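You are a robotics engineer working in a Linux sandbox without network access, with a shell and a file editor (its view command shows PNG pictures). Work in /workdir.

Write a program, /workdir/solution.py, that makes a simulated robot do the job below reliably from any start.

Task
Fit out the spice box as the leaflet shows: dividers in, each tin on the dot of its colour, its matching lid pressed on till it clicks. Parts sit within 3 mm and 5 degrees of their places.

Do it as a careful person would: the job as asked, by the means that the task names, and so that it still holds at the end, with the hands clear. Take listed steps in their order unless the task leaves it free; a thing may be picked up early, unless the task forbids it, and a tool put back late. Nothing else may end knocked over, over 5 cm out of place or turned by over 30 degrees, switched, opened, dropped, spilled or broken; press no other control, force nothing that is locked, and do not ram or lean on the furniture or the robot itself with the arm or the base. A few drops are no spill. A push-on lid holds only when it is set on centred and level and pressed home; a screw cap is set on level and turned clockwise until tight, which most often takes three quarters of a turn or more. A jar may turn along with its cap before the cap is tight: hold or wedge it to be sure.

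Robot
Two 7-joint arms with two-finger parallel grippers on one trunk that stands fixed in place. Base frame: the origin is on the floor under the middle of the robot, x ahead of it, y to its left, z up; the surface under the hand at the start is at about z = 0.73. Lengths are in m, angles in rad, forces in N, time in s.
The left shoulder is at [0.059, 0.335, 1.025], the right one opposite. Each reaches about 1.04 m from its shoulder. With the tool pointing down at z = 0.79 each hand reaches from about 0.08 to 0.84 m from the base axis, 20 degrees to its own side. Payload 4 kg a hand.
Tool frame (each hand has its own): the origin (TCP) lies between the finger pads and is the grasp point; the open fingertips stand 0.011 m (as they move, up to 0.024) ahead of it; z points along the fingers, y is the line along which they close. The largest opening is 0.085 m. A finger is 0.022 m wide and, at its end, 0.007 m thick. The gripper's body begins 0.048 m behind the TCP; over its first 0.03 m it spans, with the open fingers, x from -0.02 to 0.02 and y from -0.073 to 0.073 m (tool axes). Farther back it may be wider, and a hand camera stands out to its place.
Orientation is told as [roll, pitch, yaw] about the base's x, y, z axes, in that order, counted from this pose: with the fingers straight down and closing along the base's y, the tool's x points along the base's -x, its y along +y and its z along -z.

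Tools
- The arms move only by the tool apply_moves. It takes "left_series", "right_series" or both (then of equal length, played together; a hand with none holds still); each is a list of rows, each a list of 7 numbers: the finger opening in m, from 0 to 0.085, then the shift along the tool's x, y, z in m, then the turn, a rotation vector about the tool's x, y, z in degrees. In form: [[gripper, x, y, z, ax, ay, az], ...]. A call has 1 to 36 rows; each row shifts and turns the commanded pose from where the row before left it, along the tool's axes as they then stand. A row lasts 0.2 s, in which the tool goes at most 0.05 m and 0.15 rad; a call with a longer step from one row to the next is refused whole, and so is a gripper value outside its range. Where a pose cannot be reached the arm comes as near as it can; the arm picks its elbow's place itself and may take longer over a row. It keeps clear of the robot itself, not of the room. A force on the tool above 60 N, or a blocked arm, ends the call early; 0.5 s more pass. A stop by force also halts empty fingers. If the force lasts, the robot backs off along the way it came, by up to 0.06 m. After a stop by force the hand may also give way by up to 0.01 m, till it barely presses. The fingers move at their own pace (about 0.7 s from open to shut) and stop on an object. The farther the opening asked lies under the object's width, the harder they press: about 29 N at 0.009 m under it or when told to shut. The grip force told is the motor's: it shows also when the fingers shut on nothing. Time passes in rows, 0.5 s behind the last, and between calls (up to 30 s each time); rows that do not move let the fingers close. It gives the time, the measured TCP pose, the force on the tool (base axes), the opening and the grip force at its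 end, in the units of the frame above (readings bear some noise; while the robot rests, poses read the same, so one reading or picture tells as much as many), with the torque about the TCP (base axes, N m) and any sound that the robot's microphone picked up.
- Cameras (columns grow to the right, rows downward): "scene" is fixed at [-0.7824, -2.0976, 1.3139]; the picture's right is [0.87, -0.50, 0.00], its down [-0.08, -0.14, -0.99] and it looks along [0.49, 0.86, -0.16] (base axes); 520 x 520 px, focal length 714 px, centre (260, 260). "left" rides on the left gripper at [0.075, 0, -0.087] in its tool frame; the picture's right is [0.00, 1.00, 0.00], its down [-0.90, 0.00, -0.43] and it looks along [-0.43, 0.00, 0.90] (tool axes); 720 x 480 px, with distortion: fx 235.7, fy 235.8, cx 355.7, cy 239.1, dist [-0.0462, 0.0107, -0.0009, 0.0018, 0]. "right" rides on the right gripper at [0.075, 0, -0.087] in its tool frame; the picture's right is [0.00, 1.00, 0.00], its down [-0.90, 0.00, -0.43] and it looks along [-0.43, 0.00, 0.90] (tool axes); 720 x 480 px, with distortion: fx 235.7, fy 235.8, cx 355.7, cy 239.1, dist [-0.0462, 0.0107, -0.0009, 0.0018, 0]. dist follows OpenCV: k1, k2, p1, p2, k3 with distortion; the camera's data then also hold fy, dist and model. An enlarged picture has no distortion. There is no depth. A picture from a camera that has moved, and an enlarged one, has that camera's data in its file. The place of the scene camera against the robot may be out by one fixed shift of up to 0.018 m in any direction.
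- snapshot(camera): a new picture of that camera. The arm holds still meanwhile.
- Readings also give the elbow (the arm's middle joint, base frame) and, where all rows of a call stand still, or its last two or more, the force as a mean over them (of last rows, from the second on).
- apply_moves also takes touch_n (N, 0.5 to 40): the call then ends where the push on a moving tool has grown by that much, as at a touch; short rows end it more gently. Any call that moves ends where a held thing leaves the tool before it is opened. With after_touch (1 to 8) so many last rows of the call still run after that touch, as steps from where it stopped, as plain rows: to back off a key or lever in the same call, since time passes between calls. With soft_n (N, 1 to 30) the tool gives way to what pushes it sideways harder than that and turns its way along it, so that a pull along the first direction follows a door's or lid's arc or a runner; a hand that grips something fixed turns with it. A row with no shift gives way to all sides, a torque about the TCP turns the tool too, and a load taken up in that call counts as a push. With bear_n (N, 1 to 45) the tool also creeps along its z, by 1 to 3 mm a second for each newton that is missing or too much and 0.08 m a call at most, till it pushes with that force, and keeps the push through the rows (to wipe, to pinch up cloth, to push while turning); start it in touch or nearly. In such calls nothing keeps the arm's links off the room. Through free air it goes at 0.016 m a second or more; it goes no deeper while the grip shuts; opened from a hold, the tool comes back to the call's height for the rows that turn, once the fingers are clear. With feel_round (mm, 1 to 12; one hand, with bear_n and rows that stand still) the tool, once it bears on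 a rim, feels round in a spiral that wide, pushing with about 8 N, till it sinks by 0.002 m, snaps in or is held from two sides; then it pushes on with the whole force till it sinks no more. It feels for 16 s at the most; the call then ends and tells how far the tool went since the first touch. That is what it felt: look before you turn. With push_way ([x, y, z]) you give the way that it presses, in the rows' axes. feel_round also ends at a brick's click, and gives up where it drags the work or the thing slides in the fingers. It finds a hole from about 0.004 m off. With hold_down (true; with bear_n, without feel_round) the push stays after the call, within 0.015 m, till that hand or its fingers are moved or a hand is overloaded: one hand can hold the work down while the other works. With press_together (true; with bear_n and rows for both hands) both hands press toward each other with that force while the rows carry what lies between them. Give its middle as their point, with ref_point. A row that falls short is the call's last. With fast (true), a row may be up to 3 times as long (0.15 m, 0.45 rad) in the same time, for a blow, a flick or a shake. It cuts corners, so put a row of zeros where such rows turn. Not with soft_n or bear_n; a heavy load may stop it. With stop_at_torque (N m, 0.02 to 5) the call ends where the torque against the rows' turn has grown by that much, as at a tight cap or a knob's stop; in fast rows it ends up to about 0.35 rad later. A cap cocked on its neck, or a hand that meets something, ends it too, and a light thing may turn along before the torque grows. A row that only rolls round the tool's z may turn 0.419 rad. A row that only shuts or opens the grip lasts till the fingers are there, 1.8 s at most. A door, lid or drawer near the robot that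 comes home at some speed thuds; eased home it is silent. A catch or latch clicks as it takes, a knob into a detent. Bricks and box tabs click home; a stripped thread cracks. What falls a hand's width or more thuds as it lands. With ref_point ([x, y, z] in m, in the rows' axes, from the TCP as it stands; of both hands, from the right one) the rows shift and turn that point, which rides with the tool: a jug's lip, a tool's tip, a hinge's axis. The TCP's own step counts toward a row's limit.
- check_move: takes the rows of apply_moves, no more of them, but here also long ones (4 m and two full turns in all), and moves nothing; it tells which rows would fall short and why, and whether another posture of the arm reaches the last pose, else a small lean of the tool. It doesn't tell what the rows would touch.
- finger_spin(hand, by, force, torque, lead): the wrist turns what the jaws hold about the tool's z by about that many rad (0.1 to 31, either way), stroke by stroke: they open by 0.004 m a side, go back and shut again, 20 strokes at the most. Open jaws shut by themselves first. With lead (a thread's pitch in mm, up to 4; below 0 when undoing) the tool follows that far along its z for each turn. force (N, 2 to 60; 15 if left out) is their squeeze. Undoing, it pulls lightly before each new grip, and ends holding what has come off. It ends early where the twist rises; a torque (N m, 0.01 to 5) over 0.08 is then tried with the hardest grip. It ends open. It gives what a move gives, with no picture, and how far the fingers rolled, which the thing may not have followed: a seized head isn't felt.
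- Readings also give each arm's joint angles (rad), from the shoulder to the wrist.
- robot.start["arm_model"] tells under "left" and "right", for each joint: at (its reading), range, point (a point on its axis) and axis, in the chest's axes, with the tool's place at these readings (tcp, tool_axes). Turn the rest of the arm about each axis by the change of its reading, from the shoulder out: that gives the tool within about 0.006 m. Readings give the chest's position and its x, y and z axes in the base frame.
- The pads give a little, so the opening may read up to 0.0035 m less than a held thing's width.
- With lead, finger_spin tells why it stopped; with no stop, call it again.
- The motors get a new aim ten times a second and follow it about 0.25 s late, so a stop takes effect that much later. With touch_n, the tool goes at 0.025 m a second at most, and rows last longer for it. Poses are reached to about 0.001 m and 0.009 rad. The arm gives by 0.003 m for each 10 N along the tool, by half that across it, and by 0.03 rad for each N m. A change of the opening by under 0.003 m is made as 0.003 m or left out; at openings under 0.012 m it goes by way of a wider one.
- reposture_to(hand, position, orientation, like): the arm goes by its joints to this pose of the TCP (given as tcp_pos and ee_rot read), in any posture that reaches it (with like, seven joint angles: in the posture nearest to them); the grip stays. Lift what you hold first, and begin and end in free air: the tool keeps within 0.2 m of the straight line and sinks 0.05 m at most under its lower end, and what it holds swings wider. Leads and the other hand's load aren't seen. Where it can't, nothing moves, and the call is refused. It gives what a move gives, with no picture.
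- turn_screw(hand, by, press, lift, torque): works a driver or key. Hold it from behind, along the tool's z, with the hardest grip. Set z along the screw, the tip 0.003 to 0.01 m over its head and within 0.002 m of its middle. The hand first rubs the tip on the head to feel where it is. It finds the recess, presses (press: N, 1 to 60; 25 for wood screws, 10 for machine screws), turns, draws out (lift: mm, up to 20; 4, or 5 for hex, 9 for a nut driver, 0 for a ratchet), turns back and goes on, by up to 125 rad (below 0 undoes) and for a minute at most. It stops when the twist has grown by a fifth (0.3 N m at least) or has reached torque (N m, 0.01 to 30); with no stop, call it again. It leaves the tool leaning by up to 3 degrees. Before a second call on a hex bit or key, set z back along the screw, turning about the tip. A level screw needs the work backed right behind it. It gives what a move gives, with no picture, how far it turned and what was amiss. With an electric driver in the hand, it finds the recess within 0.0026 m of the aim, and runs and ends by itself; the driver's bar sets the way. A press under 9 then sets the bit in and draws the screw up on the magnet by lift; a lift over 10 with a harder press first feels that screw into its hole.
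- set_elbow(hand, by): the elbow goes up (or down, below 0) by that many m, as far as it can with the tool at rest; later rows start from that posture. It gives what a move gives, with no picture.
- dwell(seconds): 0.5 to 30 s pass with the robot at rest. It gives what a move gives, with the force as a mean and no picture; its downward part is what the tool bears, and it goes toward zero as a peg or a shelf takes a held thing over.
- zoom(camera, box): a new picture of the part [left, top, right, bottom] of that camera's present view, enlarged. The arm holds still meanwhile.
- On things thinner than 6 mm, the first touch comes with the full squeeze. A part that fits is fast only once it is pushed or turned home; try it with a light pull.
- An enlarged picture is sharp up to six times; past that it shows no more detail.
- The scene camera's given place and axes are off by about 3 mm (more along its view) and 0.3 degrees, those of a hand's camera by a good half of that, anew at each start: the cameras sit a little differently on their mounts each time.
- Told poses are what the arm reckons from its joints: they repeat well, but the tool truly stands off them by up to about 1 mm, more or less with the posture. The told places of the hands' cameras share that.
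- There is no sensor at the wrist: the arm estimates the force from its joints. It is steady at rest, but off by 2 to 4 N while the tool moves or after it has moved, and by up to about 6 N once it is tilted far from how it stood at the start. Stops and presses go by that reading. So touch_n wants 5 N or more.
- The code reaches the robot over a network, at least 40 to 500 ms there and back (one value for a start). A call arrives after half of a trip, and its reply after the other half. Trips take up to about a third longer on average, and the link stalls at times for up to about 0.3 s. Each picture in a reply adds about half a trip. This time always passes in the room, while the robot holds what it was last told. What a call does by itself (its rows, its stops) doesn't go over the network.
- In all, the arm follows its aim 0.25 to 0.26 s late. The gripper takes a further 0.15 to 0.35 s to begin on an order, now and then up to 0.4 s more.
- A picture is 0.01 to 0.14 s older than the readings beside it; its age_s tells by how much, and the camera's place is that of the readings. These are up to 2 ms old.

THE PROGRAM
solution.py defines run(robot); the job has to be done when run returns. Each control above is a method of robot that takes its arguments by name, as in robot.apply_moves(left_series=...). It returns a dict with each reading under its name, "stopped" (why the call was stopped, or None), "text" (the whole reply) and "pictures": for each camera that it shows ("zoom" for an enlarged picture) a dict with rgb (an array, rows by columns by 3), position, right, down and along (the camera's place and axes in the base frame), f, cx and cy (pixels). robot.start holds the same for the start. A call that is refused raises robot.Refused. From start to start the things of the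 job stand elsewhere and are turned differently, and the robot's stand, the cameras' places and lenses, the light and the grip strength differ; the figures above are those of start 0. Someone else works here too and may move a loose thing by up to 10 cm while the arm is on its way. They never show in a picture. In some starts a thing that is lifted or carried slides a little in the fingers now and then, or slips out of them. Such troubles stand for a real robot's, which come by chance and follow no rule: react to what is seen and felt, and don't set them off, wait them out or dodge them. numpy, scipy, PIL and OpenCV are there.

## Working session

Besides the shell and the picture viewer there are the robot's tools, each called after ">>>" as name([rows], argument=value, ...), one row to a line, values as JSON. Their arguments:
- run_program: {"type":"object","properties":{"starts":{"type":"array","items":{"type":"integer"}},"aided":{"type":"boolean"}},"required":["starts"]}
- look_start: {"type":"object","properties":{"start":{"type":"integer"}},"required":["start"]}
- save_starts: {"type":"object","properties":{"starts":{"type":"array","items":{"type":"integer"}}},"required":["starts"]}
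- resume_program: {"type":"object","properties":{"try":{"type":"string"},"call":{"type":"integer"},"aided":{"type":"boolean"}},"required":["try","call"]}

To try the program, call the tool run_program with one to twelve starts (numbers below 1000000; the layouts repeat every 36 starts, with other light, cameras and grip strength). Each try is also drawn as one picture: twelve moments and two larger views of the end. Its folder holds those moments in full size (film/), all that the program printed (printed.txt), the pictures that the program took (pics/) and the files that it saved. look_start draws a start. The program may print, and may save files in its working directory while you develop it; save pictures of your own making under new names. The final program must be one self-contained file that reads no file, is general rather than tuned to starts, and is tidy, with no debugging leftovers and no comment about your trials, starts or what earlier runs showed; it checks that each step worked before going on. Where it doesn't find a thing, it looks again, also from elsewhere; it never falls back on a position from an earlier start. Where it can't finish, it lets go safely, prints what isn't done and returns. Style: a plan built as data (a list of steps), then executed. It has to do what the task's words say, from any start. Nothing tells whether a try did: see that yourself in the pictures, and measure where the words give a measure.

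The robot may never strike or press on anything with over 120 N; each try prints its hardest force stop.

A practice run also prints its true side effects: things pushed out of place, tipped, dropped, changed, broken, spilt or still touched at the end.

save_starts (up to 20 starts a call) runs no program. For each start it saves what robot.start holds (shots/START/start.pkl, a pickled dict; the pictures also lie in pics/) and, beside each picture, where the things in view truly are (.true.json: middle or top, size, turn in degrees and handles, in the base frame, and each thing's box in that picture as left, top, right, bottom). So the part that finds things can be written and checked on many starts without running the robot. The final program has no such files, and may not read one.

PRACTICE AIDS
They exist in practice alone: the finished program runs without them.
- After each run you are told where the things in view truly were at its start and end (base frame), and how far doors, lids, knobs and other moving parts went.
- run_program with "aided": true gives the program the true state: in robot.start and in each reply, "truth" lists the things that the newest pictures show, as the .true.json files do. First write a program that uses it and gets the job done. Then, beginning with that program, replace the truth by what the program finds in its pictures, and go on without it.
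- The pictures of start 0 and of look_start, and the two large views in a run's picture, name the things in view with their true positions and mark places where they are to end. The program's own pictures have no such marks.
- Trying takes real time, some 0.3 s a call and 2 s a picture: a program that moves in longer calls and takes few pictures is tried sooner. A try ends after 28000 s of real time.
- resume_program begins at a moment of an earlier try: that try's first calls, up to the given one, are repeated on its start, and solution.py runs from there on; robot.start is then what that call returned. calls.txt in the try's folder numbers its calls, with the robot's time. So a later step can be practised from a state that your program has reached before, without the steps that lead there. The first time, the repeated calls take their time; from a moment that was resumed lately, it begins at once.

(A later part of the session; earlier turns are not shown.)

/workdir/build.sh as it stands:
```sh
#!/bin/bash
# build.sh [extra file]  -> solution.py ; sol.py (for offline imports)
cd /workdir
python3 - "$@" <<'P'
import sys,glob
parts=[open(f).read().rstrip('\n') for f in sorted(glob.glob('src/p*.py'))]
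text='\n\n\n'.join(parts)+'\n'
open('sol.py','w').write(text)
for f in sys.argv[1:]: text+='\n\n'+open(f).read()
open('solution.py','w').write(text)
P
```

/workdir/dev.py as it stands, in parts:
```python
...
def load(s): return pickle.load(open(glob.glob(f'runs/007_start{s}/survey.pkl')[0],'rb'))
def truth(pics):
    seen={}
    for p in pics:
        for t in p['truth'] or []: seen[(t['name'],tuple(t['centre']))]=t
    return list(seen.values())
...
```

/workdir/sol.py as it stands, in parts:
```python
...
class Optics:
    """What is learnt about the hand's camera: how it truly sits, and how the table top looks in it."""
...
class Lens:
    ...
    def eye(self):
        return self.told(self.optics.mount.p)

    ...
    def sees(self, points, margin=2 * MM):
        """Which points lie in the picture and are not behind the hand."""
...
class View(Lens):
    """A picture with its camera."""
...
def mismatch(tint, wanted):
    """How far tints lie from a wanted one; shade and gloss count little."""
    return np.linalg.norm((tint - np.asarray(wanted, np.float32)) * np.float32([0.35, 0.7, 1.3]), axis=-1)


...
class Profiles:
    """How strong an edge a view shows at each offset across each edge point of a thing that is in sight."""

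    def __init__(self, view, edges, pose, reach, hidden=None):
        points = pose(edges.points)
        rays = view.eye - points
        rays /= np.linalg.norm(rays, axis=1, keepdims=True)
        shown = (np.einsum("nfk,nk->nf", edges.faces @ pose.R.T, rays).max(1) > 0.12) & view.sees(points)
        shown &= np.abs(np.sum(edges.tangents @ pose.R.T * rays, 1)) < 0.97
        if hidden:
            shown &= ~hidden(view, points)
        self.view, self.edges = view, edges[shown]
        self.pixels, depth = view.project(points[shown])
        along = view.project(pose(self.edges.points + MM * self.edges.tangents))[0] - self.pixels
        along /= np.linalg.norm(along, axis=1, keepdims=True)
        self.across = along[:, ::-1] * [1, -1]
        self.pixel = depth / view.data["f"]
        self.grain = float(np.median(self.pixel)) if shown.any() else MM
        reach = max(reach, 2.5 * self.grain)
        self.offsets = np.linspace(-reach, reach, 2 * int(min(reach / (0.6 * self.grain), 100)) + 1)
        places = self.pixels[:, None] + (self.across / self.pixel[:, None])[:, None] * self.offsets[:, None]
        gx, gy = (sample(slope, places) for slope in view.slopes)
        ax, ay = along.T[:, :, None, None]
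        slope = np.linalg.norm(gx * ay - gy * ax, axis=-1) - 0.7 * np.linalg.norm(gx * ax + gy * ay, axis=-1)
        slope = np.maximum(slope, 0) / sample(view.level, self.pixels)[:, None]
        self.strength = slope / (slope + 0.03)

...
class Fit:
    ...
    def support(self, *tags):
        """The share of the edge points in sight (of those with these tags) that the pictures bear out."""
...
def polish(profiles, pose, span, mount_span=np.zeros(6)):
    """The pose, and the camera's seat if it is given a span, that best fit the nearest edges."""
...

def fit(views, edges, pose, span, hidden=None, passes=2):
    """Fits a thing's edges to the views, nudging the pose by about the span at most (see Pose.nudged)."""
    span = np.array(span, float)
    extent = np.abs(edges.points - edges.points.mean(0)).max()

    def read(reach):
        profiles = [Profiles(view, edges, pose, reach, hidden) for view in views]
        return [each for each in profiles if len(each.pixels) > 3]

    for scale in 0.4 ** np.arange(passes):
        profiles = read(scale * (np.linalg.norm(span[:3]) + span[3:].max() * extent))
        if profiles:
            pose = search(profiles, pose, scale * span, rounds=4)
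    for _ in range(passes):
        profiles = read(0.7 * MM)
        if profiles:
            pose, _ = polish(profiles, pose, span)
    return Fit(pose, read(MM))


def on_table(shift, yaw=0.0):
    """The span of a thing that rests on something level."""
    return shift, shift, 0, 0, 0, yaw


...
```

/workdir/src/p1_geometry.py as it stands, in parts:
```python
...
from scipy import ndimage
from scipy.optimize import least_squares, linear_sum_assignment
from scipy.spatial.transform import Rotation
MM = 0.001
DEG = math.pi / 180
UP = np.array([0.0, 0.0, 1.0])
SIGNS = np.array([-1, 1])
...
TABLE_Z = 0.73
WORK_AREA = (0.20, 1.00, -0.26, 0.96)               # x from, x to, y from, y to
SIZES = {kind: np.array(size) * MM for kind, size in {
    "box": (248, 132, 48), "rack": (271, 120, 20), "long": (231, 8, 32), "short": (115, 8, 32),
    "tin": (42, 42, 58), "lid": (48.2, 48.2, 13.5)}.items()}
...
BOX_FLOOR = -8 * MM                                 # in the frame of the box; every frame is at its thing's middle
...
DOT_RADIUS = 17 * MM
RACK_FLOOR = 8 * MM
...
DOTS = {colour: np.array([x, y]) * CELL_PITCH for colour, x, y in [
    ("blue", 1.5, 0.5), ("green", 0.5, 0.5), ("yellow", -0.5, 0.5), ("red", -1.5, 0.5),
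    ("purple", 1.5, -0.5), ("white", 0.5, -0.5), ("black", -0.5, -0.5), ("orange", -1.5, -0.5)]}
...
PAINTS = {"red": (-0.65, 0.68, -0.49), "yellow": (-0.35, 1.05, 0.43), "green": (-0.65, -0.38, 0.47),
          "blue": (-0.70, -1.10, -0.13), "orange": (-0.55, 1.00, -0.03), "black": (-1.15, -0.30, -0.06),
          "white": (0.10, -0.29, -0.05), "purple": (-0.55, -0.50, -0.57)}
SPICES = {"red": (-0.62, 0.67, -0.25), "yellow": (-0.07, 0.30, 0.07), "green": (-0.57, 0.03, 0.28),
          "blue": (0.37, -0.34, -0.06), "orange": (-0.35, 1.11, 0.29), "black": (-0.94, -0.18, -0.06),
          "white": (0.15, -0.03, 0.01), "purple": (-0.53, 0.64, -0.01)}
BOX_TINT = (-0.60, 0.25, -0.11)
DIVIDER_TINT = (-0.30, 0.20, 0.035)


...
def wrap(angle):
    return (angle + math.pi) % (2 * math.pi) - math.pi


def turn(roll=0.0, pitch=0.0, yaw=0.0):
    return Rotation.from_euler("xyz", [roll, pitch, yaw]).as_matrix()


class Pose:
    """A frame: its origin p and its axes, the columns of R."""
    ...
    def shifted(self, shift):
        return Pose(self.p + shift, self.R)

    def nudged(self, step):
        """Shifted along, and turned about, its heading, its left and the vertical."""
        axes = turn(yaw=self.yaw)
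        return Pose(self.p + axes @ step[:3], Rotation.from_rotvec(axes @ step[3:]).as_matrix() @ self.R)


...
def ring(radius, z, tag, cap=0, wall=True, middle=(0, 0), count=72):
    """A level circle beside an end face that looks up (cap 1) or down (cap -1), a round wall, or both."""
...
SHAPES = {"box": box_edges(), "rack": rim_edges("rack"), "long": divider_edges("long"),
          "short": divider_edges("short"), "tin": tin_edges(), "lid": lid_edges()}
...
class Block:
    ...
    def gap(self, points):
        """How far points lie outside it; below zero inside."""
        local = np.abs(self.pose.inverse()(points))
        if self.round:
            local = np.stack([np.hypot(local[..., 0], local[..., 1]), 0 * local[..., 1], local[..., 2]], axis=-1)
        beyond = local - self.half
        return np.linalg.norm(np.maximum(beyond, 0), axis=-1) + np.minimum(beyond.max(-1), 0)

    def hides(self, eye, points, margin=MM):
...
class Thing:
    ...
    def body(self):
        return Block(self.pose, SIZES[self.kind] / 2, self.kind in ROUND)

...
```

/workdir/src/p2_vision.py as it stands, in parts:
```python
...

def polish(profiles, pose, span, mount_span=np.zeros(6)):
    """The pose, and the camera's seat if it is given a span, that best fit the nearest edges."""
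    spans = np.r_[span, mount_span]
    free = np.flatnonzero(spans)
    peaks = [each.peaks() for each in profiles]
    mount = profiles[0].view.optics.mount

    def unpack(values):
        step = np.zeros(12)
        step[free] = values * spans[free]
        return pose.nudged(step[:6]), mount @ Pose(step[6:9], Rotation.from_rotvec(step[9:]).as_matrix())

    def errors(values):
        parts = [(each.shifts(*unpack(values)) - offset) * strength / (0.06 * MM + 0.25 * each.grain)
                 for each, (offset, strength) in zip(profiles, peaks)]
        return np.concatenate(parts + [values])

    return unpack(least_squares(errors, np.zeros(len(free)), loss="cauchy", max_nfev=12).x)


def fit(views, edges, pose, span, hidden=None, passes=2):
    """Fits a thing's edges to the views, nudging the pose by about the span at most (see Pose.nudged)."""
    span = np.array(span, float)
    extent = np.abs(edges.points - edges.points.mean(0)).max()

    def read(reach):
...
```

View /workdir/view/a.png

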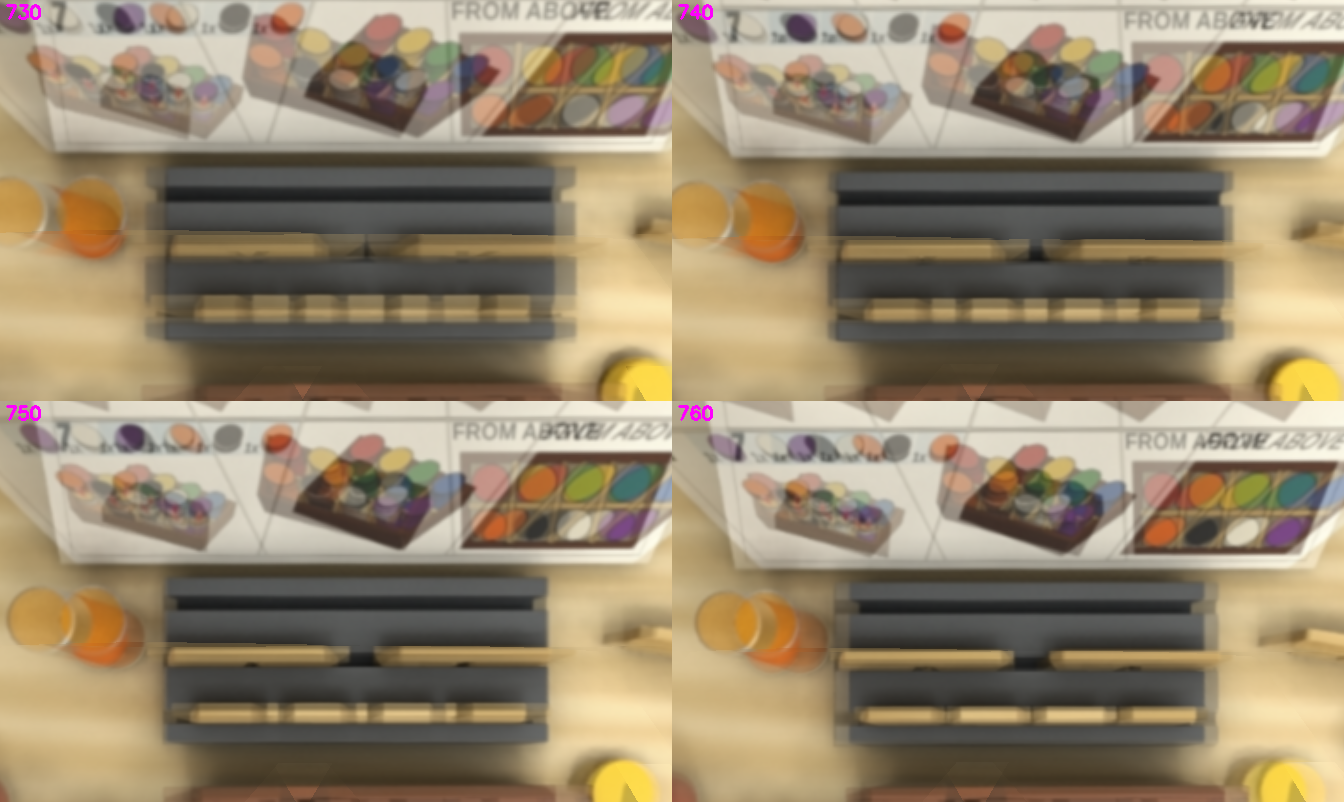

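```bash
cd /workdir; python3 - <<'EOF'
p='/workdir/src/p1_geometry.py'
s=open(p).read()
s=s.replace('"rack": (271, 120, 20)','"rack": (267, 115, 20)')
s=s.replace('''BOX_TINT = (-0.60, 0.25, -0.11)
DIVIDER_TINT = (-0.30, 0.20, 0.035)
''','''WOOD = (-0.10, 0.19, 0.035)
TINTS = {"box": (-0.60, 0.22, -0.11), "rack": (-0.75, -0.35, -0.06), "long": WOOD, "short": WOOD}
''')
open(p,'w').write(s)
p='/workdir/src/p2_vision.py'
s=open(p).read()
s=s.replace('''    def __init__(self, view, edges, pose, reach, hidden=None):''','''    def __init__(self, view, edges, pose, reach, blocks=()):''')
s=s.replace('''        if hidden:
            shown &= ~hidden(view, points)
''','''        for block in blocks:
            shown &= ~block.hides(view.eye, points)
''')
s=s.replace('''def fit(views, edges, pose, span, hidden=None, passes=2):
    """Fits a thing's edges to the views, nudging the pose by about the span at most (see Pose.nudged)."""
    span = np.array(span, float)
    extent = np.abs(edges.points - edges.points.mean(0)).max()
''','''def fit(views, edges, pose, span, others=(), passes=2):
    """Fits edges, partly hidden by other things, to the views, nudging the pose by about the span at most."""
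    span = np.array(span, float)
    extent = np.abs(edges.points - edges.points.mean(0)).max()
    blocks = [block for thing in others for block in thing.blocks() if block.gap(pose.p) < extent + 0.1]
''').replace("Profiles(view, edges, pose, reach, hidden) for","Profiles(view, edges, pose, reach, blocks) for")
open(p,'w').write(s)
EOF
cat > src/p3_scene.py <<'EOF'
# ---------------------------------------------------------------- finding things on the table

def grid(area, cell, z):
    xs, ys = np.arange(area[0], area[1], cell), np.arange(area[2], area[3], cell)
    return np.stack(np.broadcast_arrays(xs[:, None], ys[None, :], z), axis=-1)


def table_tint(views):
    """The tint of the bare table top: the middle one of those that look like light wood."""
    points = grid(WORK_AREA, 0.01, TABLE_Z).reshape(-1, 3)
    tint = np.vstack([view.tint(points[view.sees(points)]) + view.optics.table for view in views])
    return np.median(tint[(np.abs(tint[:, 1] - 0.4) < 0.3) & (np.abs(tint[:, 2] - 0.07) < 0.1)], axis=0)


def best_views(views, point, count=4):
    return sorted((view for view in views if view.sees(point)), key=lambda view: np.linalg.norm(view.eye - point))[:count]


def misfit(views, points, wanted, others=()):
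    """How far the tint at these points, where they are in sight, lies from each of the wanted ones."""
    shown = [np.zeros((0, 3))]
    for view in views:
        seen = view.sees(points)
        for block in (block for thing in others for block in thing.blocks()):
            seen &= ~block.hides(view.eye, points)
        shown.append(view.tint(points)[seen])
    shown = np.vstack(shown)
    return mismatch(np.median(shown, axis=0), wanted) if len(shown) else np.ones(np.shape(wanted)[:-1])


class Chart:
    """What the views agree on at one height: the tint, and the edges as strength and twice their direction."""
    CELL = 2 * MM

    def __init__(self, views, z):
        self.points = grid(WORK_AREA, self.CELL, z)
        weight = np.full(self.points.shape[:2], 1e-3, np.float32)
        edges, tints_seen = np.zeros(weight.shape, np.complex64), np.zeros(self.points.shape, np.float32)
        for view in views:
            reach = 1.3 * (view.eye[2] - z)
            limits = np.add.outer(view.eye[:2] - WORK_AREA[::2], reach * SIGNS) / self.CELL
            patch = tuple(slice(*limit) for limit in np.maximum(limits, 0).astype(int))
            points = self.points[patch]
            tint = view.tint(points)
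            slope = (cv2.Sobel(tint, -1, 0, 1) + 1j * cv2.Sobel(tint, -1, 1, 0)) * np.float32([1, 1.5, 2]) / 8
            edge = np.sum(slope ** 2, axis=-1)
            steepness = np.sqrt(np.abs(edge)) + 1e-6
            trust = view.sees(points) * np.clip(1.2 - np.linalg.norm((points - view.eye)[..., :2], axis=-1) / reach, 0, 1)
            edges[patch] += trust * edge / steepness / (steepness + 0.05)
            tints_seen[patch] += trust[..., None] * tint
            weight[patch] += trust
        self.edges, self.tint = edges / (weight + 0.3), tints_seen / weight[..., None]

    def mean_over(self, layer, spots, weights):
        """At each cell, the weighted mean of a layer over spots that are given about it as complex numbers."""
        size = int(np.abs(spots).max() / self.CELL) + 1
        kernel = np.zeros((2 * size + 1, 2 * size + 1), np.float32)
        np.add.at(kernel, tuple(np.rint(part / self.CELL).astype(int) + size for part in (spots.real, spots.imag)), weights)
        return cv2.filter2D(np.ascontiguousarray(layer), -1, kernel / len(spots), borderType=cv2.BORDER_CONSTANT)

    def match(self, outline, normals):
        return sum(self.mean_over(part(self.edges), outline, part(normals ** 2)) for part in (np.real, np.imag))

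    def peaks(self, score, count):
        best = (score == ndimage.maximum_filter(score, 12)) & (score > 0.15)
        return [tuple(cell) for cell in np.argwhere(best)[np.argsort(-score[best])[:count]]]

    def circles(self, radius, count):
        normals = np.exp(2j * math.pi * np.arange(120) / 120)
        return [Pose(self.points[cell]) for cell in self.peaks(self.match(radius * normals, normals), count)]

    def rectangles(self, length, width, wanted, count):
        along, across = (np.arange(-size / 2, size / 2, MM) for size in (length, width))
        outline = np.r_[along + 0.5j * width, along - 0.5j * width, 1j * across + length / 2, 1j * across - length / 2]
        normals = np.r_[np.full(2 * len(along), 1j), np.ones(2 * len(across))]
        inside = outline - 3 * MM * np.sign((outline / normals).real) * normals
        off_tint = np.minimum(mismatch(self.tint, wanted), 0.4).astype(np.float32)
        score, yaws = np.zeros((2, *self.edges.shape), np.float32)
        for yaw in np.arange(0, math.pi, 3 * self.CELL / length):
            way = np.exp(1j * yaw)
            found = self.match(outline * way, normals * way) - self.mean_over(off_tint, inside * way, 1)
            yaws[found > score] = yaw
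            score = np.maximum(score, found)
        return [Pose(self.points[cell], turn(yaw=yaws[cell])) for cell in self.peaks(score, count)]


def find_block(views, kind):
    """Likely poses of the box or the rack."""
    length, width, height = SIZES[kind]
    return [top.shifted(-height / 2 * UP)
            for top in Chart(views, TABLE_Z + height).rectangles(length, width, TINTS[kind], 3)]


def dot_misfit(views, box, others=()):
    """How far the tints on the floor of the box lie from the leaflet's."""
    spot = ring(DOT_RADIUS / 2, BOX_FLOOR, "", count=8).points
    return np.mean([misfit(views, box.pose(spot + [*dot, 0]), PAINTS[colour], [box, *others]) for colour, dot in DOTS.items()])


def find_box(views):
    for pose in find_block(views, "box"):
        near = best_views(views, pose.p)
        found = fit(near, SHAPES["box"], pose, on_table(4 * MM, 2 * DEG), [Thing("box", pose)])
        if found.support("top") > 0.4:
            either_way = [Thing("box", found.pose @ Pose(R=turn(yaw=yaw))) for yaw in (0, math.pi)]
            return min(either_way, key=lambda box: dot_misfit(near, box))
    return None


def find_rack(views):
    return [Thing("rack", pose) for pose in find_block(views, "rack")[:1]]


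def colour_misfits(views, thing, others=()):
    """How badly each of the colours, in the order of DOTS, suits a tin or a lid."""
    radius, _, top = SIZES[thing.kind] / 2
    face = thing.pose(np.vstack([ring(radius * share, top, "", count=12).points for share in (0.3, 0.5, 0.7)]))
    paints, spices = ([table[colour] for colour in DOTS] for table in (PAINTS, SPICES))
    if thing.kind == "lid":
        return misfit(views, face, paints, others)
    label = thing.pose(np.vstack([ring(radius, z * MM, "", count=24).points for z in (-18, -4, 8)]))
    side = Thing("tin", thing.pose)
    return 0.6 * misfit(views, label, paints, [side, *others]) + 0.4 * misfit(views, face, spices, others)


def overlap(one, other):
    return min(a.body.gap(b.pose(0.8 * SHAPES[b.kind].points)).min() for a, b in ((one, other), (other, one))) < 0


def find_round(views, kind, colours, others):
    """The tins or lids of these colours that stand on the table."""
    radius, _, top = SIZES[kind] / 2
    found, costs = [], []
    for pose in Chart(views, TABLE_Z + 2 * top - MM).circles(radius, len(colours) + 8):
        pose = pose.shifted((MM - top) * UP)
        if any(overlap(Thing(kind, pose), other) for other in others):
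            continue
        near = best_views(views, pose.p)
        fitted = fit(near, SHAPES[kind], pose, on_table(4 * MM), others)
        thing = Thing(kind, fitted.pose)
        DEBUG.append((kind, fitted.pose.p, fitted.support("top"), fitted.support(), colour_misfits(near, thing, others)))
        if fitted.support("top") > 0.55 and not any(overlap(thing, other) for other in found):
            found.append(thing)
            costs.append(colour_misfits(near, thing, others) + 1 - fitted.support())
    costs = np.reshape(costs, (-1, len(DOTS)))[:, [list(DOTS).index(colour) for colour in colours]]
    return [Thing(kind, found[row].pose, colours[column]) for row, column in zip(*linear_sum_assignment(costs))]


def divider_merit(fitted):
    return np.mean([fitted.support(tag) for tag in ("top", "top", "end", "notch")])


def find_dividers(views, kinds, others):
    """The dividers of these kinds that stand on the table or in the rack, or lie flat."""
    racks = [thing for thing in others if thing.kind == "rack"]
    _, thickness, height = SIZES["long"]
    rated = []
    for foot, tall, rolls in ((0, height, [0]), (RACK_FLOOR, height, [0]), (0, thickness, SIGNS * math.pi / 2)):
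        chart = Chart(views, TABLE_Z + foot + tall)
        for kind in set(kinds):
            for top in chart.rectangles(SIZES[kind][0], height + thickness - tall, WOOD, 4 + 2 * kinds.count(kind)):
                pose = top.shifted(-tall / 2 * UP)
                if any(rack.body.gap(pose.p) < height / 2 and rack.body.gap([*pose.p[:2], rack.pose.p[2]]) < 0 for rack in racks) != bool(foot):
                    continue
                for roll in rolls:
                    fitted = fit(best_views(views, pose.p), SHAPES[kind], pose @ Pose(R=turn(roll)),
                                 (8 * MM, 3 * MM, 0, 0, 0, 3 * MM / SIZES[kind][0] * 2), others)
                    rated.append((divider_merit(fitted), Thing(kind, fitted.pose)))
                    DEBUG.append((kind, fitted.pose.p, roll, [fitted.support(t) for t in ("top", "foot", "end", "notch")], rated[-1][0]))
    found, wanted = [], list(kinds)
    for merit, thing in sorted(rated, key=lambda pair: -pair[0]):
        if merit > 0.35 and thing.kind in wanted and not any(
                overlap(thing, other) for other in found + others if other.kind != "rack"):
            found.append(thing)
            wanted.remove(thing.kind)
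    return found


DEBUG = []
EOF
./build.sh; cat > t9.py <<'EOF'
import sys,time
import sol
from sol import *
from dev import load,truth
np.set_printoptions(precision=2,suppress=True,linewidth=170)
V='-v' in sys.argv
for s in map(int,[a for a in sys.argv[1:] if a!='-v']):
    pics=load(s); o=Optics(); views=[View(p,0.085,o) for p in pics]; o.table=table_tint(views)
    T=truth(pics)
    def name(p,kind):
        d=[(np.linalg.norm(np.array(t['centre'])-p),t['name']) for t in T if kind in t['name']]
        m=min(d); return f'{m[1].split()[0]}:{m[0]*1000:.0f}' if m[0]<0.012 else f'({p[0]:.3f},{p[1]:.3f},{p[2]:.3f})'
    t0=time.time(); sol.DEBUG.clear()
    box=find_box(views); tb=[t for t in T if 'box' in t['name']][0]
    things=[box]+find_rack(views)
    things+=find_round(views,'tin',list(DOTS),things)
    things+=find_round(views,'lid',list(DOTS),things)
    things+=find_dividers(views,['long']+['short']*3,things)
    print('== start',s,f'{time.time()-t0:.0f}s box yaw err {wrap(box.pose.yaw-tb["yaw"]*DEG)/DEG:.1f}',len(things),' '.join(f'{t.colour[:3]}{t.kind[0]}={name(t.pose.p,t.kind) if t.kind!="rack" else t.pose.p}' for t in things))
    if V:
        for d in sol.DEBUG: print('  ',d[0],name(d[1],d[0]),*[np.array(x) if isinstance(x,list) else np.round(x,2) for x in d[2:]])
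EOF
python3 t9.py -v 18
```

```text
== start 18 33s box yaw err 0.4 21 b=spice:2 r=[0.77 0.4  0.74] blut=blue:1 redt=red:1 blat=black:3 gret=green:3 purt=purple:3 whit=white:1 yelt=yellow:3 purl=(0.652,0.136,0.737) grel=green:1 redl=red:2 yell=yellow:1 oral=(0.593,0.032,0.737) blul=(0.377,0.148,0.737) blal=(0.740,0.029,0.737) whil=(0.740,0.111,0.737) s=short:1 s=short:2 s=short:1 l=long:1
   tin blue:1 0.57 0.59 [0.13 0.84 1.28 1.22 0.8  0.58 0.61 1.43]
   tin red:1 0.67 0.66 [1.17 1.19 0.91 0.16 0.71 0.87 0.8  0.65]
   tin black:3 0.58 0.52 [0.63 0.64 0.87 0.77 0.69 0.49 0.1  0.93]
   tin green:3 0.71 0.64 [0.85 0.13 0.74 1.19 1.06 0.67 0.62 0.99]
   tin purple:3 0.68 0.69 [0.76 1.05 1.1  0.56 0.12 0.66 0.64 0.93]
   tin orange:3 0.51 0.45 [1.44 1.04 0.55 0.79 1.08 1.02 1.06 0.17]
   tin white:1 0.65 0.68 [0.53 0.59 0.71 0.74 0.65 0.16 0.32 0.82]
   tin yellow:3 0.58 0.54 [1.33 0.84 0.15 1.01 1.22 0.92 0.99 0.67]
   tin (0.731,0.020,0.759) 0.41 0.36 [0.47 0.59 0.86 0.81 0.64 0.32 0.11 0.96]
   tin (0.598,0.024,0.759) 0.3 0.26 [1.1  0.9  0.57 0.48 0.7  0.66 0.76 0.34]
   tin (0.586,-0.084,0.759) 0.41 0.43 [0.94 0.62 0.55 0.64 0.73 0.55 0.49 0.52]
   tin (0.762,-0.221,0.759) 0.51 0.41 [1.54 1.02 0.56 1.02 1.24 1.13 1.13 0.42]
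   tin (0.547,0.133,0.759) 0.37 0.3 [0.82 0.59 0.4  0.77 0.89 0.39 0.56 0.62]
   tin (0.583,-0.166,0.759) 0.22 0.24 [0.52 0.64 0.71 0.79 0.8  0.29 0.4  0.83]
   tin (0.548,0.095,0.759) 0.28 0.22 [0.63 0.6  0.62 0.74 0.73 0.17 0.46 0.76]
   tin (0.388,0.159,0.759) 0.25 0.24 [0.2  0.7  1.05 1.   0.62 0.3  0.48 1.19]
   lid (0.652,0.136,0.737) 0.94 0.88 [0.77 1.43 1.76 0.87 0.1  0.78 0.8  1.32]
   lid green:1 0.94 0.93 [0.92 0.04 1.02 1.46 1.36 0.72 0.73 1.18]
   lid red:2 0.91 0.88 [1.24 1.38 1.22 0.12 0.75 0.82 0.84 0.65]
   lid yellow:1 0.96 0.87 [1.65 0.99 0.04 1.21 1.67 1.1  1.15 0.59]
   lid (0.593,0.032,0.737) 0.87 0.77 [1.34 1.09 0.67 0.57 1.13 0.78 0.83 0.18]
   lid (0.377,0.148,0.737) 0.91 0.88 [0.18 0.95 1.68 1.34 0.71 0.59 0.66 1.48]
   lid (0.740,0.029,0.737) 0.69 0.69 [0.55 0.71 1.18 0.9  0.67 0.36 0.09 0.94]
   lid (0.740,0.111,0.737) 0.8 0.66 [0.67 0.75 1.15 0.95 0.75 0.06 0.5  0.95]
   lid (0.631,0.797,0.737) 0.36 0.35 [1.71 1.26 0.45 0.9  1.55 1.16 1.16 0.29]
   lid (0.580,-0.094,0.737) 0.55 0.53 [1.05 0.75 0.73 0.76 1.03 0.62 0.48 0.5 ]
   lid (0.765,-0.076,0.737) 0.47 0.38 [1.04 0.86 0.78 0.61 0.92 0.54 0.51 0.44]
   lid (0.629,0.785,0.737) 0.44 0.4 [1.71 1.27 0.47 0.89 1.54 1.16 1.16 0.28]
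   short short:2 0 [0.98 0.95 0.81 0.18] 0.74
   short short:1 0 [0.97 0.84 0.71 0.38] 0.76
   short short:1 0 [0.87 0.81 0.77 0.17] 0.67
   short (0.540,0.333,0.746) 0 [0.49 0.19 0.11 0.15] 0.31
   short (0.701,0.378,0.746) 0 [0.37 0.08 0.34 0.37] 0.36
   short (0.703,0.359,0.746) 0 [0.33 0.66 0.2  0.07] 0.23
   long (0.540,0.409,0.746) 0 [0.43 0.25 0.13 0.11] 0.28
   short (0.820,0.476,0.754) 0 [0.77 0.   0.14 0.16] 0.46
   short (0.820,0.455,0.754) 0 [0.8  0.   0.15 0.21] 0.49
   short (0.820,0.413,0.754) 0 [0.67 0.   0.09 0.14] 0.39
   short (0.820,0.346,0.754) 0 [0.5  0.   0.08 0.33] 0.35
   long (0.820,0.406,0.754) 0 [0.61 0.   0.1  0.08] 0.35
   long (0.820,0.420,0.754) 0 [0.59 0.2  0.14 0.08] 0.35
   long (0.820,0.378,0.754) 0 [0.64 0.   0.12 0.08] 0.37
   long (0.820,0.485,0.754) 0 [0.69 0.03 0.04 0.12] 0.39
   long (0.820,0.345,0.754) 0 [0.62 0.24 0.09 0.09] 0.35
   short (0.696,0.261,0.734) -1.57 [0.69 0.78 0.24 0.21] 0.46
   short (0.696,0.260,0.734) 1.57 [0.75 0.76 0.25 0.69] 0.61
   short (0.697,0.314,0.734) -1.57 [0.66 0.92 0.3  0.03] 0.41
   short (0.697,0.314,0.734) 1.57 [1.   0.72 0.28 0.22] 0.63
   short (0.697,0.198,0.734) -1.57 [0.44 0.55 0.21 0.68] 0.44
   short (0.697,0.198,0.734) 1.57 [0.48 0.47 0.22 0.49] 0.42
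   short (0.697,0.376,0.734) -1.57 [0.76 0.   0.37 0.01] 0.47
   short (0.696,0.376,0.734) 1.57 [0.73 0.39 0.43 0.57] 0.61
   short (0.738,0.719,0.734) -1.57 [0.23 0.95 0.16 0.24] 0.22
   short (0.738,0.719,0.734) 1.57 [0.95 0.22 0.15 0.12] 0.55
   short (0.756,0.721,0.734) -1.57 [0.67 0.38 0.27 0.18] 0.45
   short (0.756,0.719,0.734) 1.57 [0.39 0.67 0.25 0.15] 0.29
   short (0.713,0.376,0.734) -1.57 [0.54 0.   0.51 0.  ] 0.4
   short (0.713,0.376,0.734) 1.57 [0.   0.57 0.5  0.21] 0.18
   long long:1 -1.57 [0.59 0.85 0.75 0.58] 0.63
   long long:1 1.57 [0.76 0.72 0.76 0.1 ] 0.6
   long (0.696,0.260,0.734) -1.57 [0.51 0.58 0.15 0.51] 0.42
   long (0.696,0.256,0.734) 1.57 [0.59 0.51 0.17 0.2 ] 0.39
   long (0.696,0.376,0.734) -1.57 [0.39 0.62 0.04 0.48] 0.33
   long (0.697,0.380,0.734) 1.57 [0.51 0.44 0.27 0.17] 0.36
   long (0.696,0.202,0.734) -1.57 [0.41 0.49 0.04 0.43] 0.32
   long (0.697,0.198,0.734) 1.57 [0.49 0.42 0.1  0.27] 0.34
   long (0.696,0.251,0.734) -1.57 [0.48 0.53 0.07 0.33] 0.34
   long (0.696,0.244,0.734) 1.57 [0.55 0.5  0.05 0.14] 0.32
   long (0.696,0.223,0.734) -1.57 [0.5  0.56 0.06 0.27] 0.33
   long (0.697,0.222,0.734) 1.57 [0.5  0.53 0.06 0.14] 0.3
```

```bash
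cd /workdir; python3 - <<'EOF'
p='/workdir/src/p3_scene.py'
s=open(p).read()
s=s.replace('''        return [tuple(cell) for cell in np.argwhere(best)[np.argsort(-score[best])[:count]]]
''','''        return [tuple(cell) for cell in np.argwhere(best)[np.argsort(-score[best])[:count]]]
''')
s=s.replace('''        return [Pose(self.points[cell]) for cell in self.peaks(self.match(radius * normals, normals), count)]''','''        score = self.match(radius * normals, normals)
        return [(score[cell], Pose(self.points[cell])) for cell in self.peaks(score, count)]''')
s=s.replace('''        return [Pose(self.points[cell], turn(yaw=yaws[cell])) for cell in self.peaks(score, count)]''','''        return [(score[cell], Pose(self.points[cell], turn(yaw=yaws[cell]))) for cell in self.peaks(score, count)]''')
s=s.replace("            for top in Chart(views, TABLE_Z + height)","            for _, top in Chart(views, TABLE_Z + height)")
s=s.replace("    for pose in Chart(views, TABLE_Z + 2 * top","    for score, pose in Chart(views, TABLE_Z + 2 * top")
s=s.replace('''DEBUG.append((kind, fitted.pose.p, fitted.support("top"), fitted.support(), colour_misfits(near, thing, others)))
        if fitted.support("top") > 0.55''','''DEBUG.append((kind, fitted.pose.p, score, fitted.support("top"), fitted.support(), colour_misfits(near, thing, others).min()))
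        if fitted.support("top") > 0.4''')
s=s.replace("            for top in chart.rectangles","            for score, top in chart.rectangles")
s=s.replace('''DEBUG.append((kind, fitted.pose.p, roll, [fitted.support(t) for t in ("top", "foot", "end", "notch")], rated[-1][0]))''','''DEBUG.append((kind, fitted.pose.p, score, roll, [fitted.support(t) for t in ("top", "foot", "end", "notch")], rated[-1][0]))''')
s+='''

def calibrate(views, box):
    """Learns from views of the box how the camera truly sits on the hand."""
    for reach in (3 * MM, 1.5 * MM, 0.7 * MM):
        profiles = [Profiles(view, SHAPES["box"], box.pose, reach, box.blocks()) for view in views]
        box.pose, views[0].optics.mount = polish(
            profiles, box.pose, np.array(on_table(3 * MM, DEG)), np.repeat([2 * MM, 0.2 * DEG], 3))
'''
open(p,'w').write(s)
s=open('/workdir/t9.py').read()
s=s.replace("    things=[box]","    calibrate(best_views(views,box.pose.p,6),box)\n    things=[box]")
s=s.replace("    if V:","    pickle.dump((T,sol.DEBUG),open(f'view/dbg{s}.pkl','wb'))\n    if V:").replace("import sys,time","import sys,time,pickle")
open('/workdir/t9.py','w').write(s)
EOF
./build.sh; export OMP_NUM_THREADS=1 OPENBLAS_NUM_THREADS=1; (python3 t9.py 0 1 2 3 7 11 > view/o1.txt &  python3 t9.py 13 16 18 22 25 35 > view/o2.txt; wait); cat view/o1.txt view/o2.txt | sed -E 's/[a-z]{3}l=\([^)]*\) ?/L /g'
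cat > t10.py <<'EOF'
import pickle,glob,numpy as np
np.set_printoptions(precision=2,suppress=True,linewidth=170)
rows={}
for f in glob.glob('view/dbg*.pkl'):
    T,D=pickle.load(open(f,'rb'))
    for d in D:
        k=d[0]
        true=min([np.linalg.norm(np.array(t['centre'])-d[1]) for t in T if k in t['name']])<0.008
        if k=='lid': true=d[2]>0.62
        rows.setdefault((k,true),[]).append(np.hstack(d[2:]))
for k,v in sorted(rows.items()):
    v=np.array(v); print(k,len(v),'min',v.min(0),'med',np.median(v,0),'max',v.max(0))
EOF
python3 t10.py
```

```text
== start 0 30s box yaw err -0.4 22 b=spice:3 r=[0.71 0.32 0.74] blut=blue:4 orat=orange:3 gret=green:3 redt=red:4 blat=black:4 yelt=yellow:5 purt=purple:3 whit=white:4 L L yell=yellow:3 L redl=red:3 L L grel=green:3 l=long:3 s=short:4 s=short:3 s=short:4
== start 1 33s box yaw err 0.3 22 b=spice:5 r=[0.72 0.3  0.74] blut=blue:5 orat=orange:5 purt=purple:5 blat=black:5 redt=red:5 gret=green:5 yelt=yellow:4 whit=white:5 redl=red:5 L grel=green:4 L L L L yell=yellow:5 l=long:4 s=short:4 s=short:4 s=short:4
== start 2 32s box yaw err -0.0 22 b=spice:2 r=[0.71 0.35 0.74] blut=blue:2 redt=red:2 blat=black:2 purt=purple:2 gret=green:3 whit=white:3 yelt=yellow:2 orat=(0.570,-0.005,0.759) L yell=yellow:2 grel=green:2 L L redl=red:2 L L l=long:2 s=short:2 s=short:2 s=short:3
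== start 3 31s box yaw err -0.2 22 b=(0.455,0.328,0.754) r=[0.72 0.28 0.74] blut=(0.687,0.452,0.759) blat=(0.491,0.590,0.759) redt=(0.641,0.716,0.759) orat=(0.567,0.452,0.759) gret=(0.406,0.496,0.759) yelt=(0.729,0.630,0.759) purt=(0.388,0.686,0.759) whit=(0.620,0.327,0.759) L L L L L L L L l=(0.681,0.276,0.754) s=(0.761,0.277,0.754) s=(0.527,0.126,0.746) s=(0.596,0.215,0.746)
== start 7 31s box yaw err -0.2 22 b=spice:4 r=[0.82 0.3  0.74] redt=red:4 gret=green:3 blut=blue:3 orat=orange:5 blat=black:4 yelt=yellow:4 purt=purple:4 whit=white:3 L L L redl=red:3 L yell=yellow:3 grel=green:3 L s=short:3 s=short:3 s=short:3 l=(0.749,0.283,0.734)
== start 11 27s box yaw err -0.1 22 b=(0.560,0.243,0.754) r=[0.72 0.24 0.74] orat=(0.593,0.428,0.759) blut=(0.459,0.462,0.759) purt=(0.658,0.611,0.759) blat=(0.404,0.600,0.759) gret=(0.743,0.518,0.759) redt=(0.580,0.513,0.759) whit=(0.697,0.448,0.759) yelt=(0.305,0.534,0.759) L L L L L L L L l=(0.680,0.242,0.754) s=(0.702,0.079,0.734) s=(0.760,0.243,0.754) s=(0.720,0.317,0.754)
== start 13 30s box yaw err 0.0 22 b=spice:5 r=[0.72 0.35 0.74] blut=blue:6 gret=green:5 orat=orange:5 blat=black:6 redt=red:5 purt=purple:4 yelt=yellow:6 whit=white:5 L L L redl=red:4 grel=green:5 yell=yellow:5 L L l=long:6 s=short:5 s=short:5 s=short:6
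== start 16 34s box yaw err -0.2 20 b=(0.589,0.332,0.754) r=[0.86 0.36 0.74] yelt=(0.527,0.502,0.759) blut=(0.520,0.600,0.759) gret=(0.647,0.783,0.759) orat=(0.663,0.508,0.759) whit=(0.830,0.750,0.759) purt=(0.777,0.616,0.759) blat=(0.959,0.175,0.759) L L L L L L L l=(0.938,0.334,0.734) s=(0.683,0.461,0.746) s=(0.792,0.364,0.746) s=(0.366,0.489,0.734)
== start 18 32s box yaw err 0.5 22 b=spice:4 r=[0.77 0.4  0.74] blut=blue:5 redt=red:5 blat=black:5 gret=green:4 purt=purple:5 orat=orange:3 yelt=yellow:3 whit=white:5 L grel=green:5 redl=red:5 yell=yellow:5 L L L L s=short:5 s=(0.694,0.256,0.734) s=short:4 l=(0.817,0.394,0.754)
== start 22 29s box yaw err -0.1 22 b=spice:4 r=[0.77 0.31 0.74] blat=black:5 redt=red:5 blut=blue:4 orat=orange:5 yelt=yellow:4 purt=purple:5 gret=green:5 whit=white:5 L grel=green:4 yell=yellow:3 L L L L redl=red:5 l=long:4 s=short:5 s=short:4 s=short:5
== start 25 30s box yaw err -0.2 22 b=(0.616,0.374,0.754) r=[0.77 0.37 0.74] blut=(0.669,0.673,0.759) blat=(0.394,0.492,0.759) orat=(0.771,0.723,0.759) purt=(0.521,0.669,0.759) gret=(0.552,0.582,0.759) redt=(0.581,0.800,0.759) yelt=(0.601,0.680,0.759) whit=(0.852,0.643,0.759) L L L L L L L L s=(0.808,0.366,0.754) s=(0.715,0.588,0.746) l=(0.729,0.365,0.754) s=(0.464,0.396,0.746)
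== start 35 29s box yaw err -0.3 22 b=(0.401,0.180,0.754) r=[0.72 0.28 0.74] blat=(0.416,0.427,0.759) orat=(0.537,0.487,0.759) purt=(0.699,0.652,0.759) redt=(0.418,0.512,0.759) blut=(0.767,0.558,0.759) yelt=(0.514,0.597,0.759) gret=(0.568,0.681,0.759) whit=(0.553,0.407,0.759) L L L L L L L L l=(0.682,0.278,0.754) s=(0.762,0.278,0.754) s=(0.605,0.031,0.746) s=(0.649,0.485,0.746)
('lid', np.False_) 30 min [0.28 0.2  0.21 0.07] med [0.42 0.45 0.42 0.46] max [0.51 0.56 0.57 0.51]
('lid', np.True_) 89 min [0.66 0.73 0.7  0.04] med [0.76 0.97 0.93 0.11] max [0.85 1.   1.   0.31]
('long', np.False_) 141 min [ 0.22 -1.57  0.    0.    0.    0.    0.01] med [0.32 0.   0.63 0.17 0.15 0.16 0.4 ] max [0.62 1.57 1.   1.   0.92 0.89 0.89]
('long', np.True_) 8 min [ 0.4  -1.57  0.68  0.    0.23  0.05  0.46] med [0.49 0.   0.94 0.   0.77 0.64 0.81] max [0.64 1.57 0.97 0.94 0.91 0.72 0.85]
('short', np.False_) 257 min [ 0.16 -1.57  0.    0.    0.04  0.    0.03] med [0.27 0.   0.6  0.29 0.23 0.15 0.4 ] max [0.68 1.57 1.   1.   0.92 0.85 0.84]
('short', np.True_) 21 min [0.38 0.   0.7  0.   0.59 0.11 0.63] med [0.53 0.   0.94 0.5  0.8  0.38 0.76] max [0.69 0.   0.99 0.98 0.96 0.57 0.82]
('tin', np.False_) 135 min [0.28 0.18 0.16 0.03] med [0.45 0.34 0.28 0.19] max [0.77 0.86 0.83 0.53]
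('tin', np.True_) 56 min [0.44 0.39 0.44 0.02] med [0.66 0.69 0.64 0.11] max [0.75 0.87 0.79 0.18]
```

```bash
cd /workdir; python3 - <<'EOF'
p='/workdir/src/p2_vision.py'
s=open(p).read()
a=s.index('def polish('); b=s.index('def fit(')
s=s[:a]+'''def polish(profiles, pose, span, mount_span=np.zeros(6)):
    """The pose, and the camera's mount if it is given a span, that best fit the nearest edges."""
    spans = np.r_[span, mount_span]
    free = np.flatnonzero(spans)
    mount = profiles[0].view.optics.mount
    seat = np.r_[np.zeros(6), mount.p, Rotation.from_matrix(mount.R).as_rotvec()]

    def unpack(values):
        step = seat.copy()
        step[free] += values * spans[free]
        return pose.nudged(step[:6]), Pose(step[6:9], Rotation.from_rotvec(step[9:]).as_matrix())

    offsets, strengths = np.hstack([each.peaks() for each in profiles])
    trust = strengths / np.concatenate([np.full(len(each.pixels), 0.06 * MM + 0.25 * each.grain) for each in profiles])
    shifts = np.array([np.concatenate([each.shifts(*unpack(values)) for each in profiles])
                       for values in 0.01 * np.eye(len(free) + 1, len(free), -1)])
    rates, wanted = (shifts[1:] - shifts[0]) / 0.01 * trust, (offsets - shifts[0]) * trust
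    values = np.zeros(len(free))
    for _ in range(10):
        weighted = rates / (1 + (values @ rates - wanted) ** 2)
        values = np.linalg.solve(weighted @ rates.T + np.eye(len(free)), weighted @ wanted - seat[free] / spans[free])
    return unpack(values)


'''+s[b:]
open(p,'w').write(s)
s=open('/workdir/src/p1_geometry.py').read().replace("import least_squares, linear_sum","import linear_sum"); open('/workdir/src/p1_geometry.py','w').write(s)
s=open('/workdir/t9.py').read()
s=s.replace("calibrate(best_views(views,box.pose.p,6),box)","""
    for reach in (3*MM,1.5*MM,.7*MM):
        pr=[Profiles(v,SHAPES['box'],box.pose,reach,box.blocks()) for v in best_views(views,box.pose.p,6)]
        box.pose,o.mount=polish([p for p in pr if len(p.pixels)>3],box.pose,np.array(on_table(3*MM,DEG)),np.r_[[.3*MM,.3*MM,.3*MM],[.05*DEG]*3])""")
open('/workdir/t9.py','w').write(s)
EOF
./build.sh; export OMP_NUM_THREADS=1 OPENBLAS_NUM_THREADS=1; (python3 t9.py 0 1 2 3 7 11 > view/o1.txt &  python3 t9.py 13 16 18 22 25 35 > view/o2.txt; wait); cat view/o1.txt view/o2.txt | sed -E 's/[a-z]{3}l=\([^)]*\) ?/L /g; s/([a-z]{3})[tl]=\1[a-z]*:[0-4] //g';python3 t10.py
```

```text
== start 0 28s box yaw err -0.4 22 b=spice:1 r=[0.71 0.31 0.74] L L L L L l=long:0 s=short:1 s=short:0 s=short:1
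== start 1 27s box yaw err 0.3 22 b=spice:3 r=[0.72 0.3  0.74] L L L L L l=long:3 s=short:3 s=short:3 s=short:3
== start 2 27s box yaw err -0.0 22 b=spice:2 r=[0.71 0.35 0.74] orat=(0.572,-0.006,0.759) L L L L L l=long:1 s=short:1 s=short:1 s=short:1
== start 3 26s box yaw err -0.2 22 b=spice:3 r=[0.72 0.3  0.74] L L L L L l=long:2 s=short:2 s=short:3 s=short:2
== start 7 25s box yaw err -0.2 22 b=spice:2 r=[0.82 0.3  0.74] L L L L L s=short:1 s=short:2 s=short:1 l=long:9
== start 11 25s box yaw err -0.1 22 b=spice:2 r=[0.72 0.3  0.74] L L L L L l=long:3 s=short:3 s=short:3 s=short:3
== start 13 27s box yaw err 0.0 22 b=spice:1 r=[0.72 0.35 0.74] L L L L L l=long:1 s=short:1 s=short:0 s=short:1
== start 16 27s box yaw err -0.2 22 b=spice:1 r=[0.76 0.31 0.74] L L L L L l=long:0 s=short:0 s=short:1 s=short:1
== start 18 27s box yaw err 0.5 22 b=spice:2 r=[0.77 0.4  0.74] L L L L L s=short:2 s=(0.695,0.258,0.734) s=short:2 l=(0.819,0.378,0.754)
== start 22 26s box yaw err -0.1 22 b=spice:1 r=[0.77 0.31 0.74] L L L L L l=long:1 s=short:1 s=short:1 s=short:2
== start 25 25s box yaw err -0.2 22 b=spice:2 r=[0.77 0.35 0.74] L L L L L s=short:2 s=short:2 l=long:2 s=short:2
== start 35 25s box yaw err -0.2 22 b=spice:3 r=[0.72 0.3  0.74] L L L L L l=long:3 s=short:3 s=short:3 s=short:3
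('lid', np.False_) 23 min [0.38 0.37 0.3  0.06] med [0.42 0.47 0.43 0.48] max [0.5  0.57 0.55 0.51]
('lid', np.True_) 95 min [0.65 0.75 0.81 0.04] med [0.77 0.97 0.94 0.1 ] max [0.85 1.   1.   0.31]
('long', np.False_) 133 min [ 0.22 -1.57  0.    0.    0.01  0.    0.02] med [0.32 0.   0.64 0.15 0.16 0.14 0.4 ] max [0.54 1.57 1.   1.   0.67 0.58 0.62]
('long', np.True_) 12 min [ 0.42 -1.57  0.72  0.    0.68  0.08  0.71] med [0.59 0.   0.96 0.   0.79 0.73 0.85] max [0.65 1.57 0.97 0.94 0.96 0.87 0.9 ]
('short', np.False_) 249 min [ 0.16 -1.57  0.    0.    0.    0.    0.  ] med [0.25 0.   0.61 0.22 0.22 0.12 0.39] max [0.62 1.57 1.   1.   0.9  0.86 0.83]
('short', np.True_) 37 min [ 0.39 -1.57  0.67  0.    0.49  0.11  0.58] med [0.55 0.   0.96 0.57 0.81 0.4  0.78] max [0.69 1.57 0.99 0.98 0.96 0.62 0.84]
('tin', np.False_) 96 min [0.34 0.2  0.17 0.05] med [0.42 0.3  0.26 0.24] max [0.57 0.56 0.48 0.53]
('tin', np.True_) 96 min [0.45 0.4  0.46 0.02] med [0.66 0.69 0.67 0.11] max [0.76 0.86 0.84 0.18]
```

```bash
cd /workdir; cat > t11.py <<'EOF'
import pickle,sys,numpy as np
np.set_printoptions(precision=2,suppress=True,linewidth=170)
for s in sys.argv[2:]:
    T,D=pickle.load(open(f'view/dbg{s}.pkl','rb')); print('==',s)
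    for d in D:
        k=d[0]
        if k not in sys.argv[1] or d[2]<0.36: continue
        e=min([np.linalg.norm(np.array(t['centre'])-d[1]) for t in T if k in t['name']])
        print(k,np.round(d[1]*1000),f'{e*1000:.0f}',np.hstack(d[2:]))
EOF
python3 t11.py long,short 18 7; python3 t11.py tin 2
```

```text
== 18
short [484. 402. 746.] 2 [0.55 0.   0.97 0.85 0.83 0.39 0.79]
short [747. 593. 746.] 2 [0.52 0.   0.98 0.8  0.81 0.29 0.76]
short [743. 720. 746.] 2 [0.42 0.   0.86 0.76 0.77 0.11 0.65]
long [695. 316. 734.] 2 [ 0.44 -1.57  0.72  0.94  0.9   0.64  0.75]
long [695. 316. 734.] 2 [0.44 1.57 0.93 0.69 0.91 0.08 0.71]
short [695. 258. 734.] 255 [ 0.41 -1.57  0.68  0.93  0.43  0.17  0.49]
short [695. 258. 734.] 255 [0.41 1.57 0.94 0.7  0.42 0.86 0.79]
== 7
short [680. 115. 746.] 1 [0.52 0.   0.93 0.77 0.7  0.38 0.74]
short [706. 255. 746.] 1 [0.49 0.   0.77 0.5  0.85 0.28 0.67]
short [883. 629. 746.] 2 [0.39 0.   0.79 0.54 0.88 0.47 0.73]
long [682. 174. 746.] 160 [0.39 0.   0.64 0.48 0.67 0.19 0.54]
short [780. 359. 754.] 129 [0.43 0.   0.77 0.   0.61 0.42 0.64]
short [773. 245. 754.] 68 [0.41 0.   0.7  0.   0.38 0.12 0.48]
short [772. 302. 754.] 82 [0.41 0.   0.59 0.   0.22 0.31 0.43]
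long [772. 303. 754.] 9 [0.42 0.   0.71 0.   0.3  0.21 0.48]
== 2
tin [489. 549. 759.] 1 [0.74 0.77 0.77 0.09]
tin [631. 739. 759.] 1 [0.72 0.73 0.66 0.17]
tin [520. 712. 759.] 1 [0.71 0.83 0.74 0.08]
tin [721. 680. 759.] 1 [0.65 0.77 0.69 0.09]
tin [405. 571. 759.] 0 [0.64 0.4  0.52 0.1 ]
tin [325. 564. 759.] 0 [0.61 0.84 0.79 0.14]
tin [423. 448. 759.] 1 [0.61 0.7  0.65 0.11]
tin [628. 585. 759.] 1 [0.59 0.7  0.57 0.15]
tin [586. -79. 759.] 553 [0.54 0.36 0.31 0.29]
tin [744. -61. 759.] 603 [0.54 0.33 0.27 0.29]
tin [572.  -6. 759.] 479 [0.48 0.43 0.38 0.17]
tin [ 710. -155.  759.] 669 [0.43 0.37 0.28 0.26]
tin [565. 105. 759.] 373 [0.41 0.33 0.26 0.26]
tin [567.  67. 759.] 408 [0.39 0.35 0.27 0.41]
tin [691. 138. 759.] 411 [0.39 0.29 0.23 0.24]
tin [689.  99. 759.] 440 [0.37 0.2  0.17 0.12]
```

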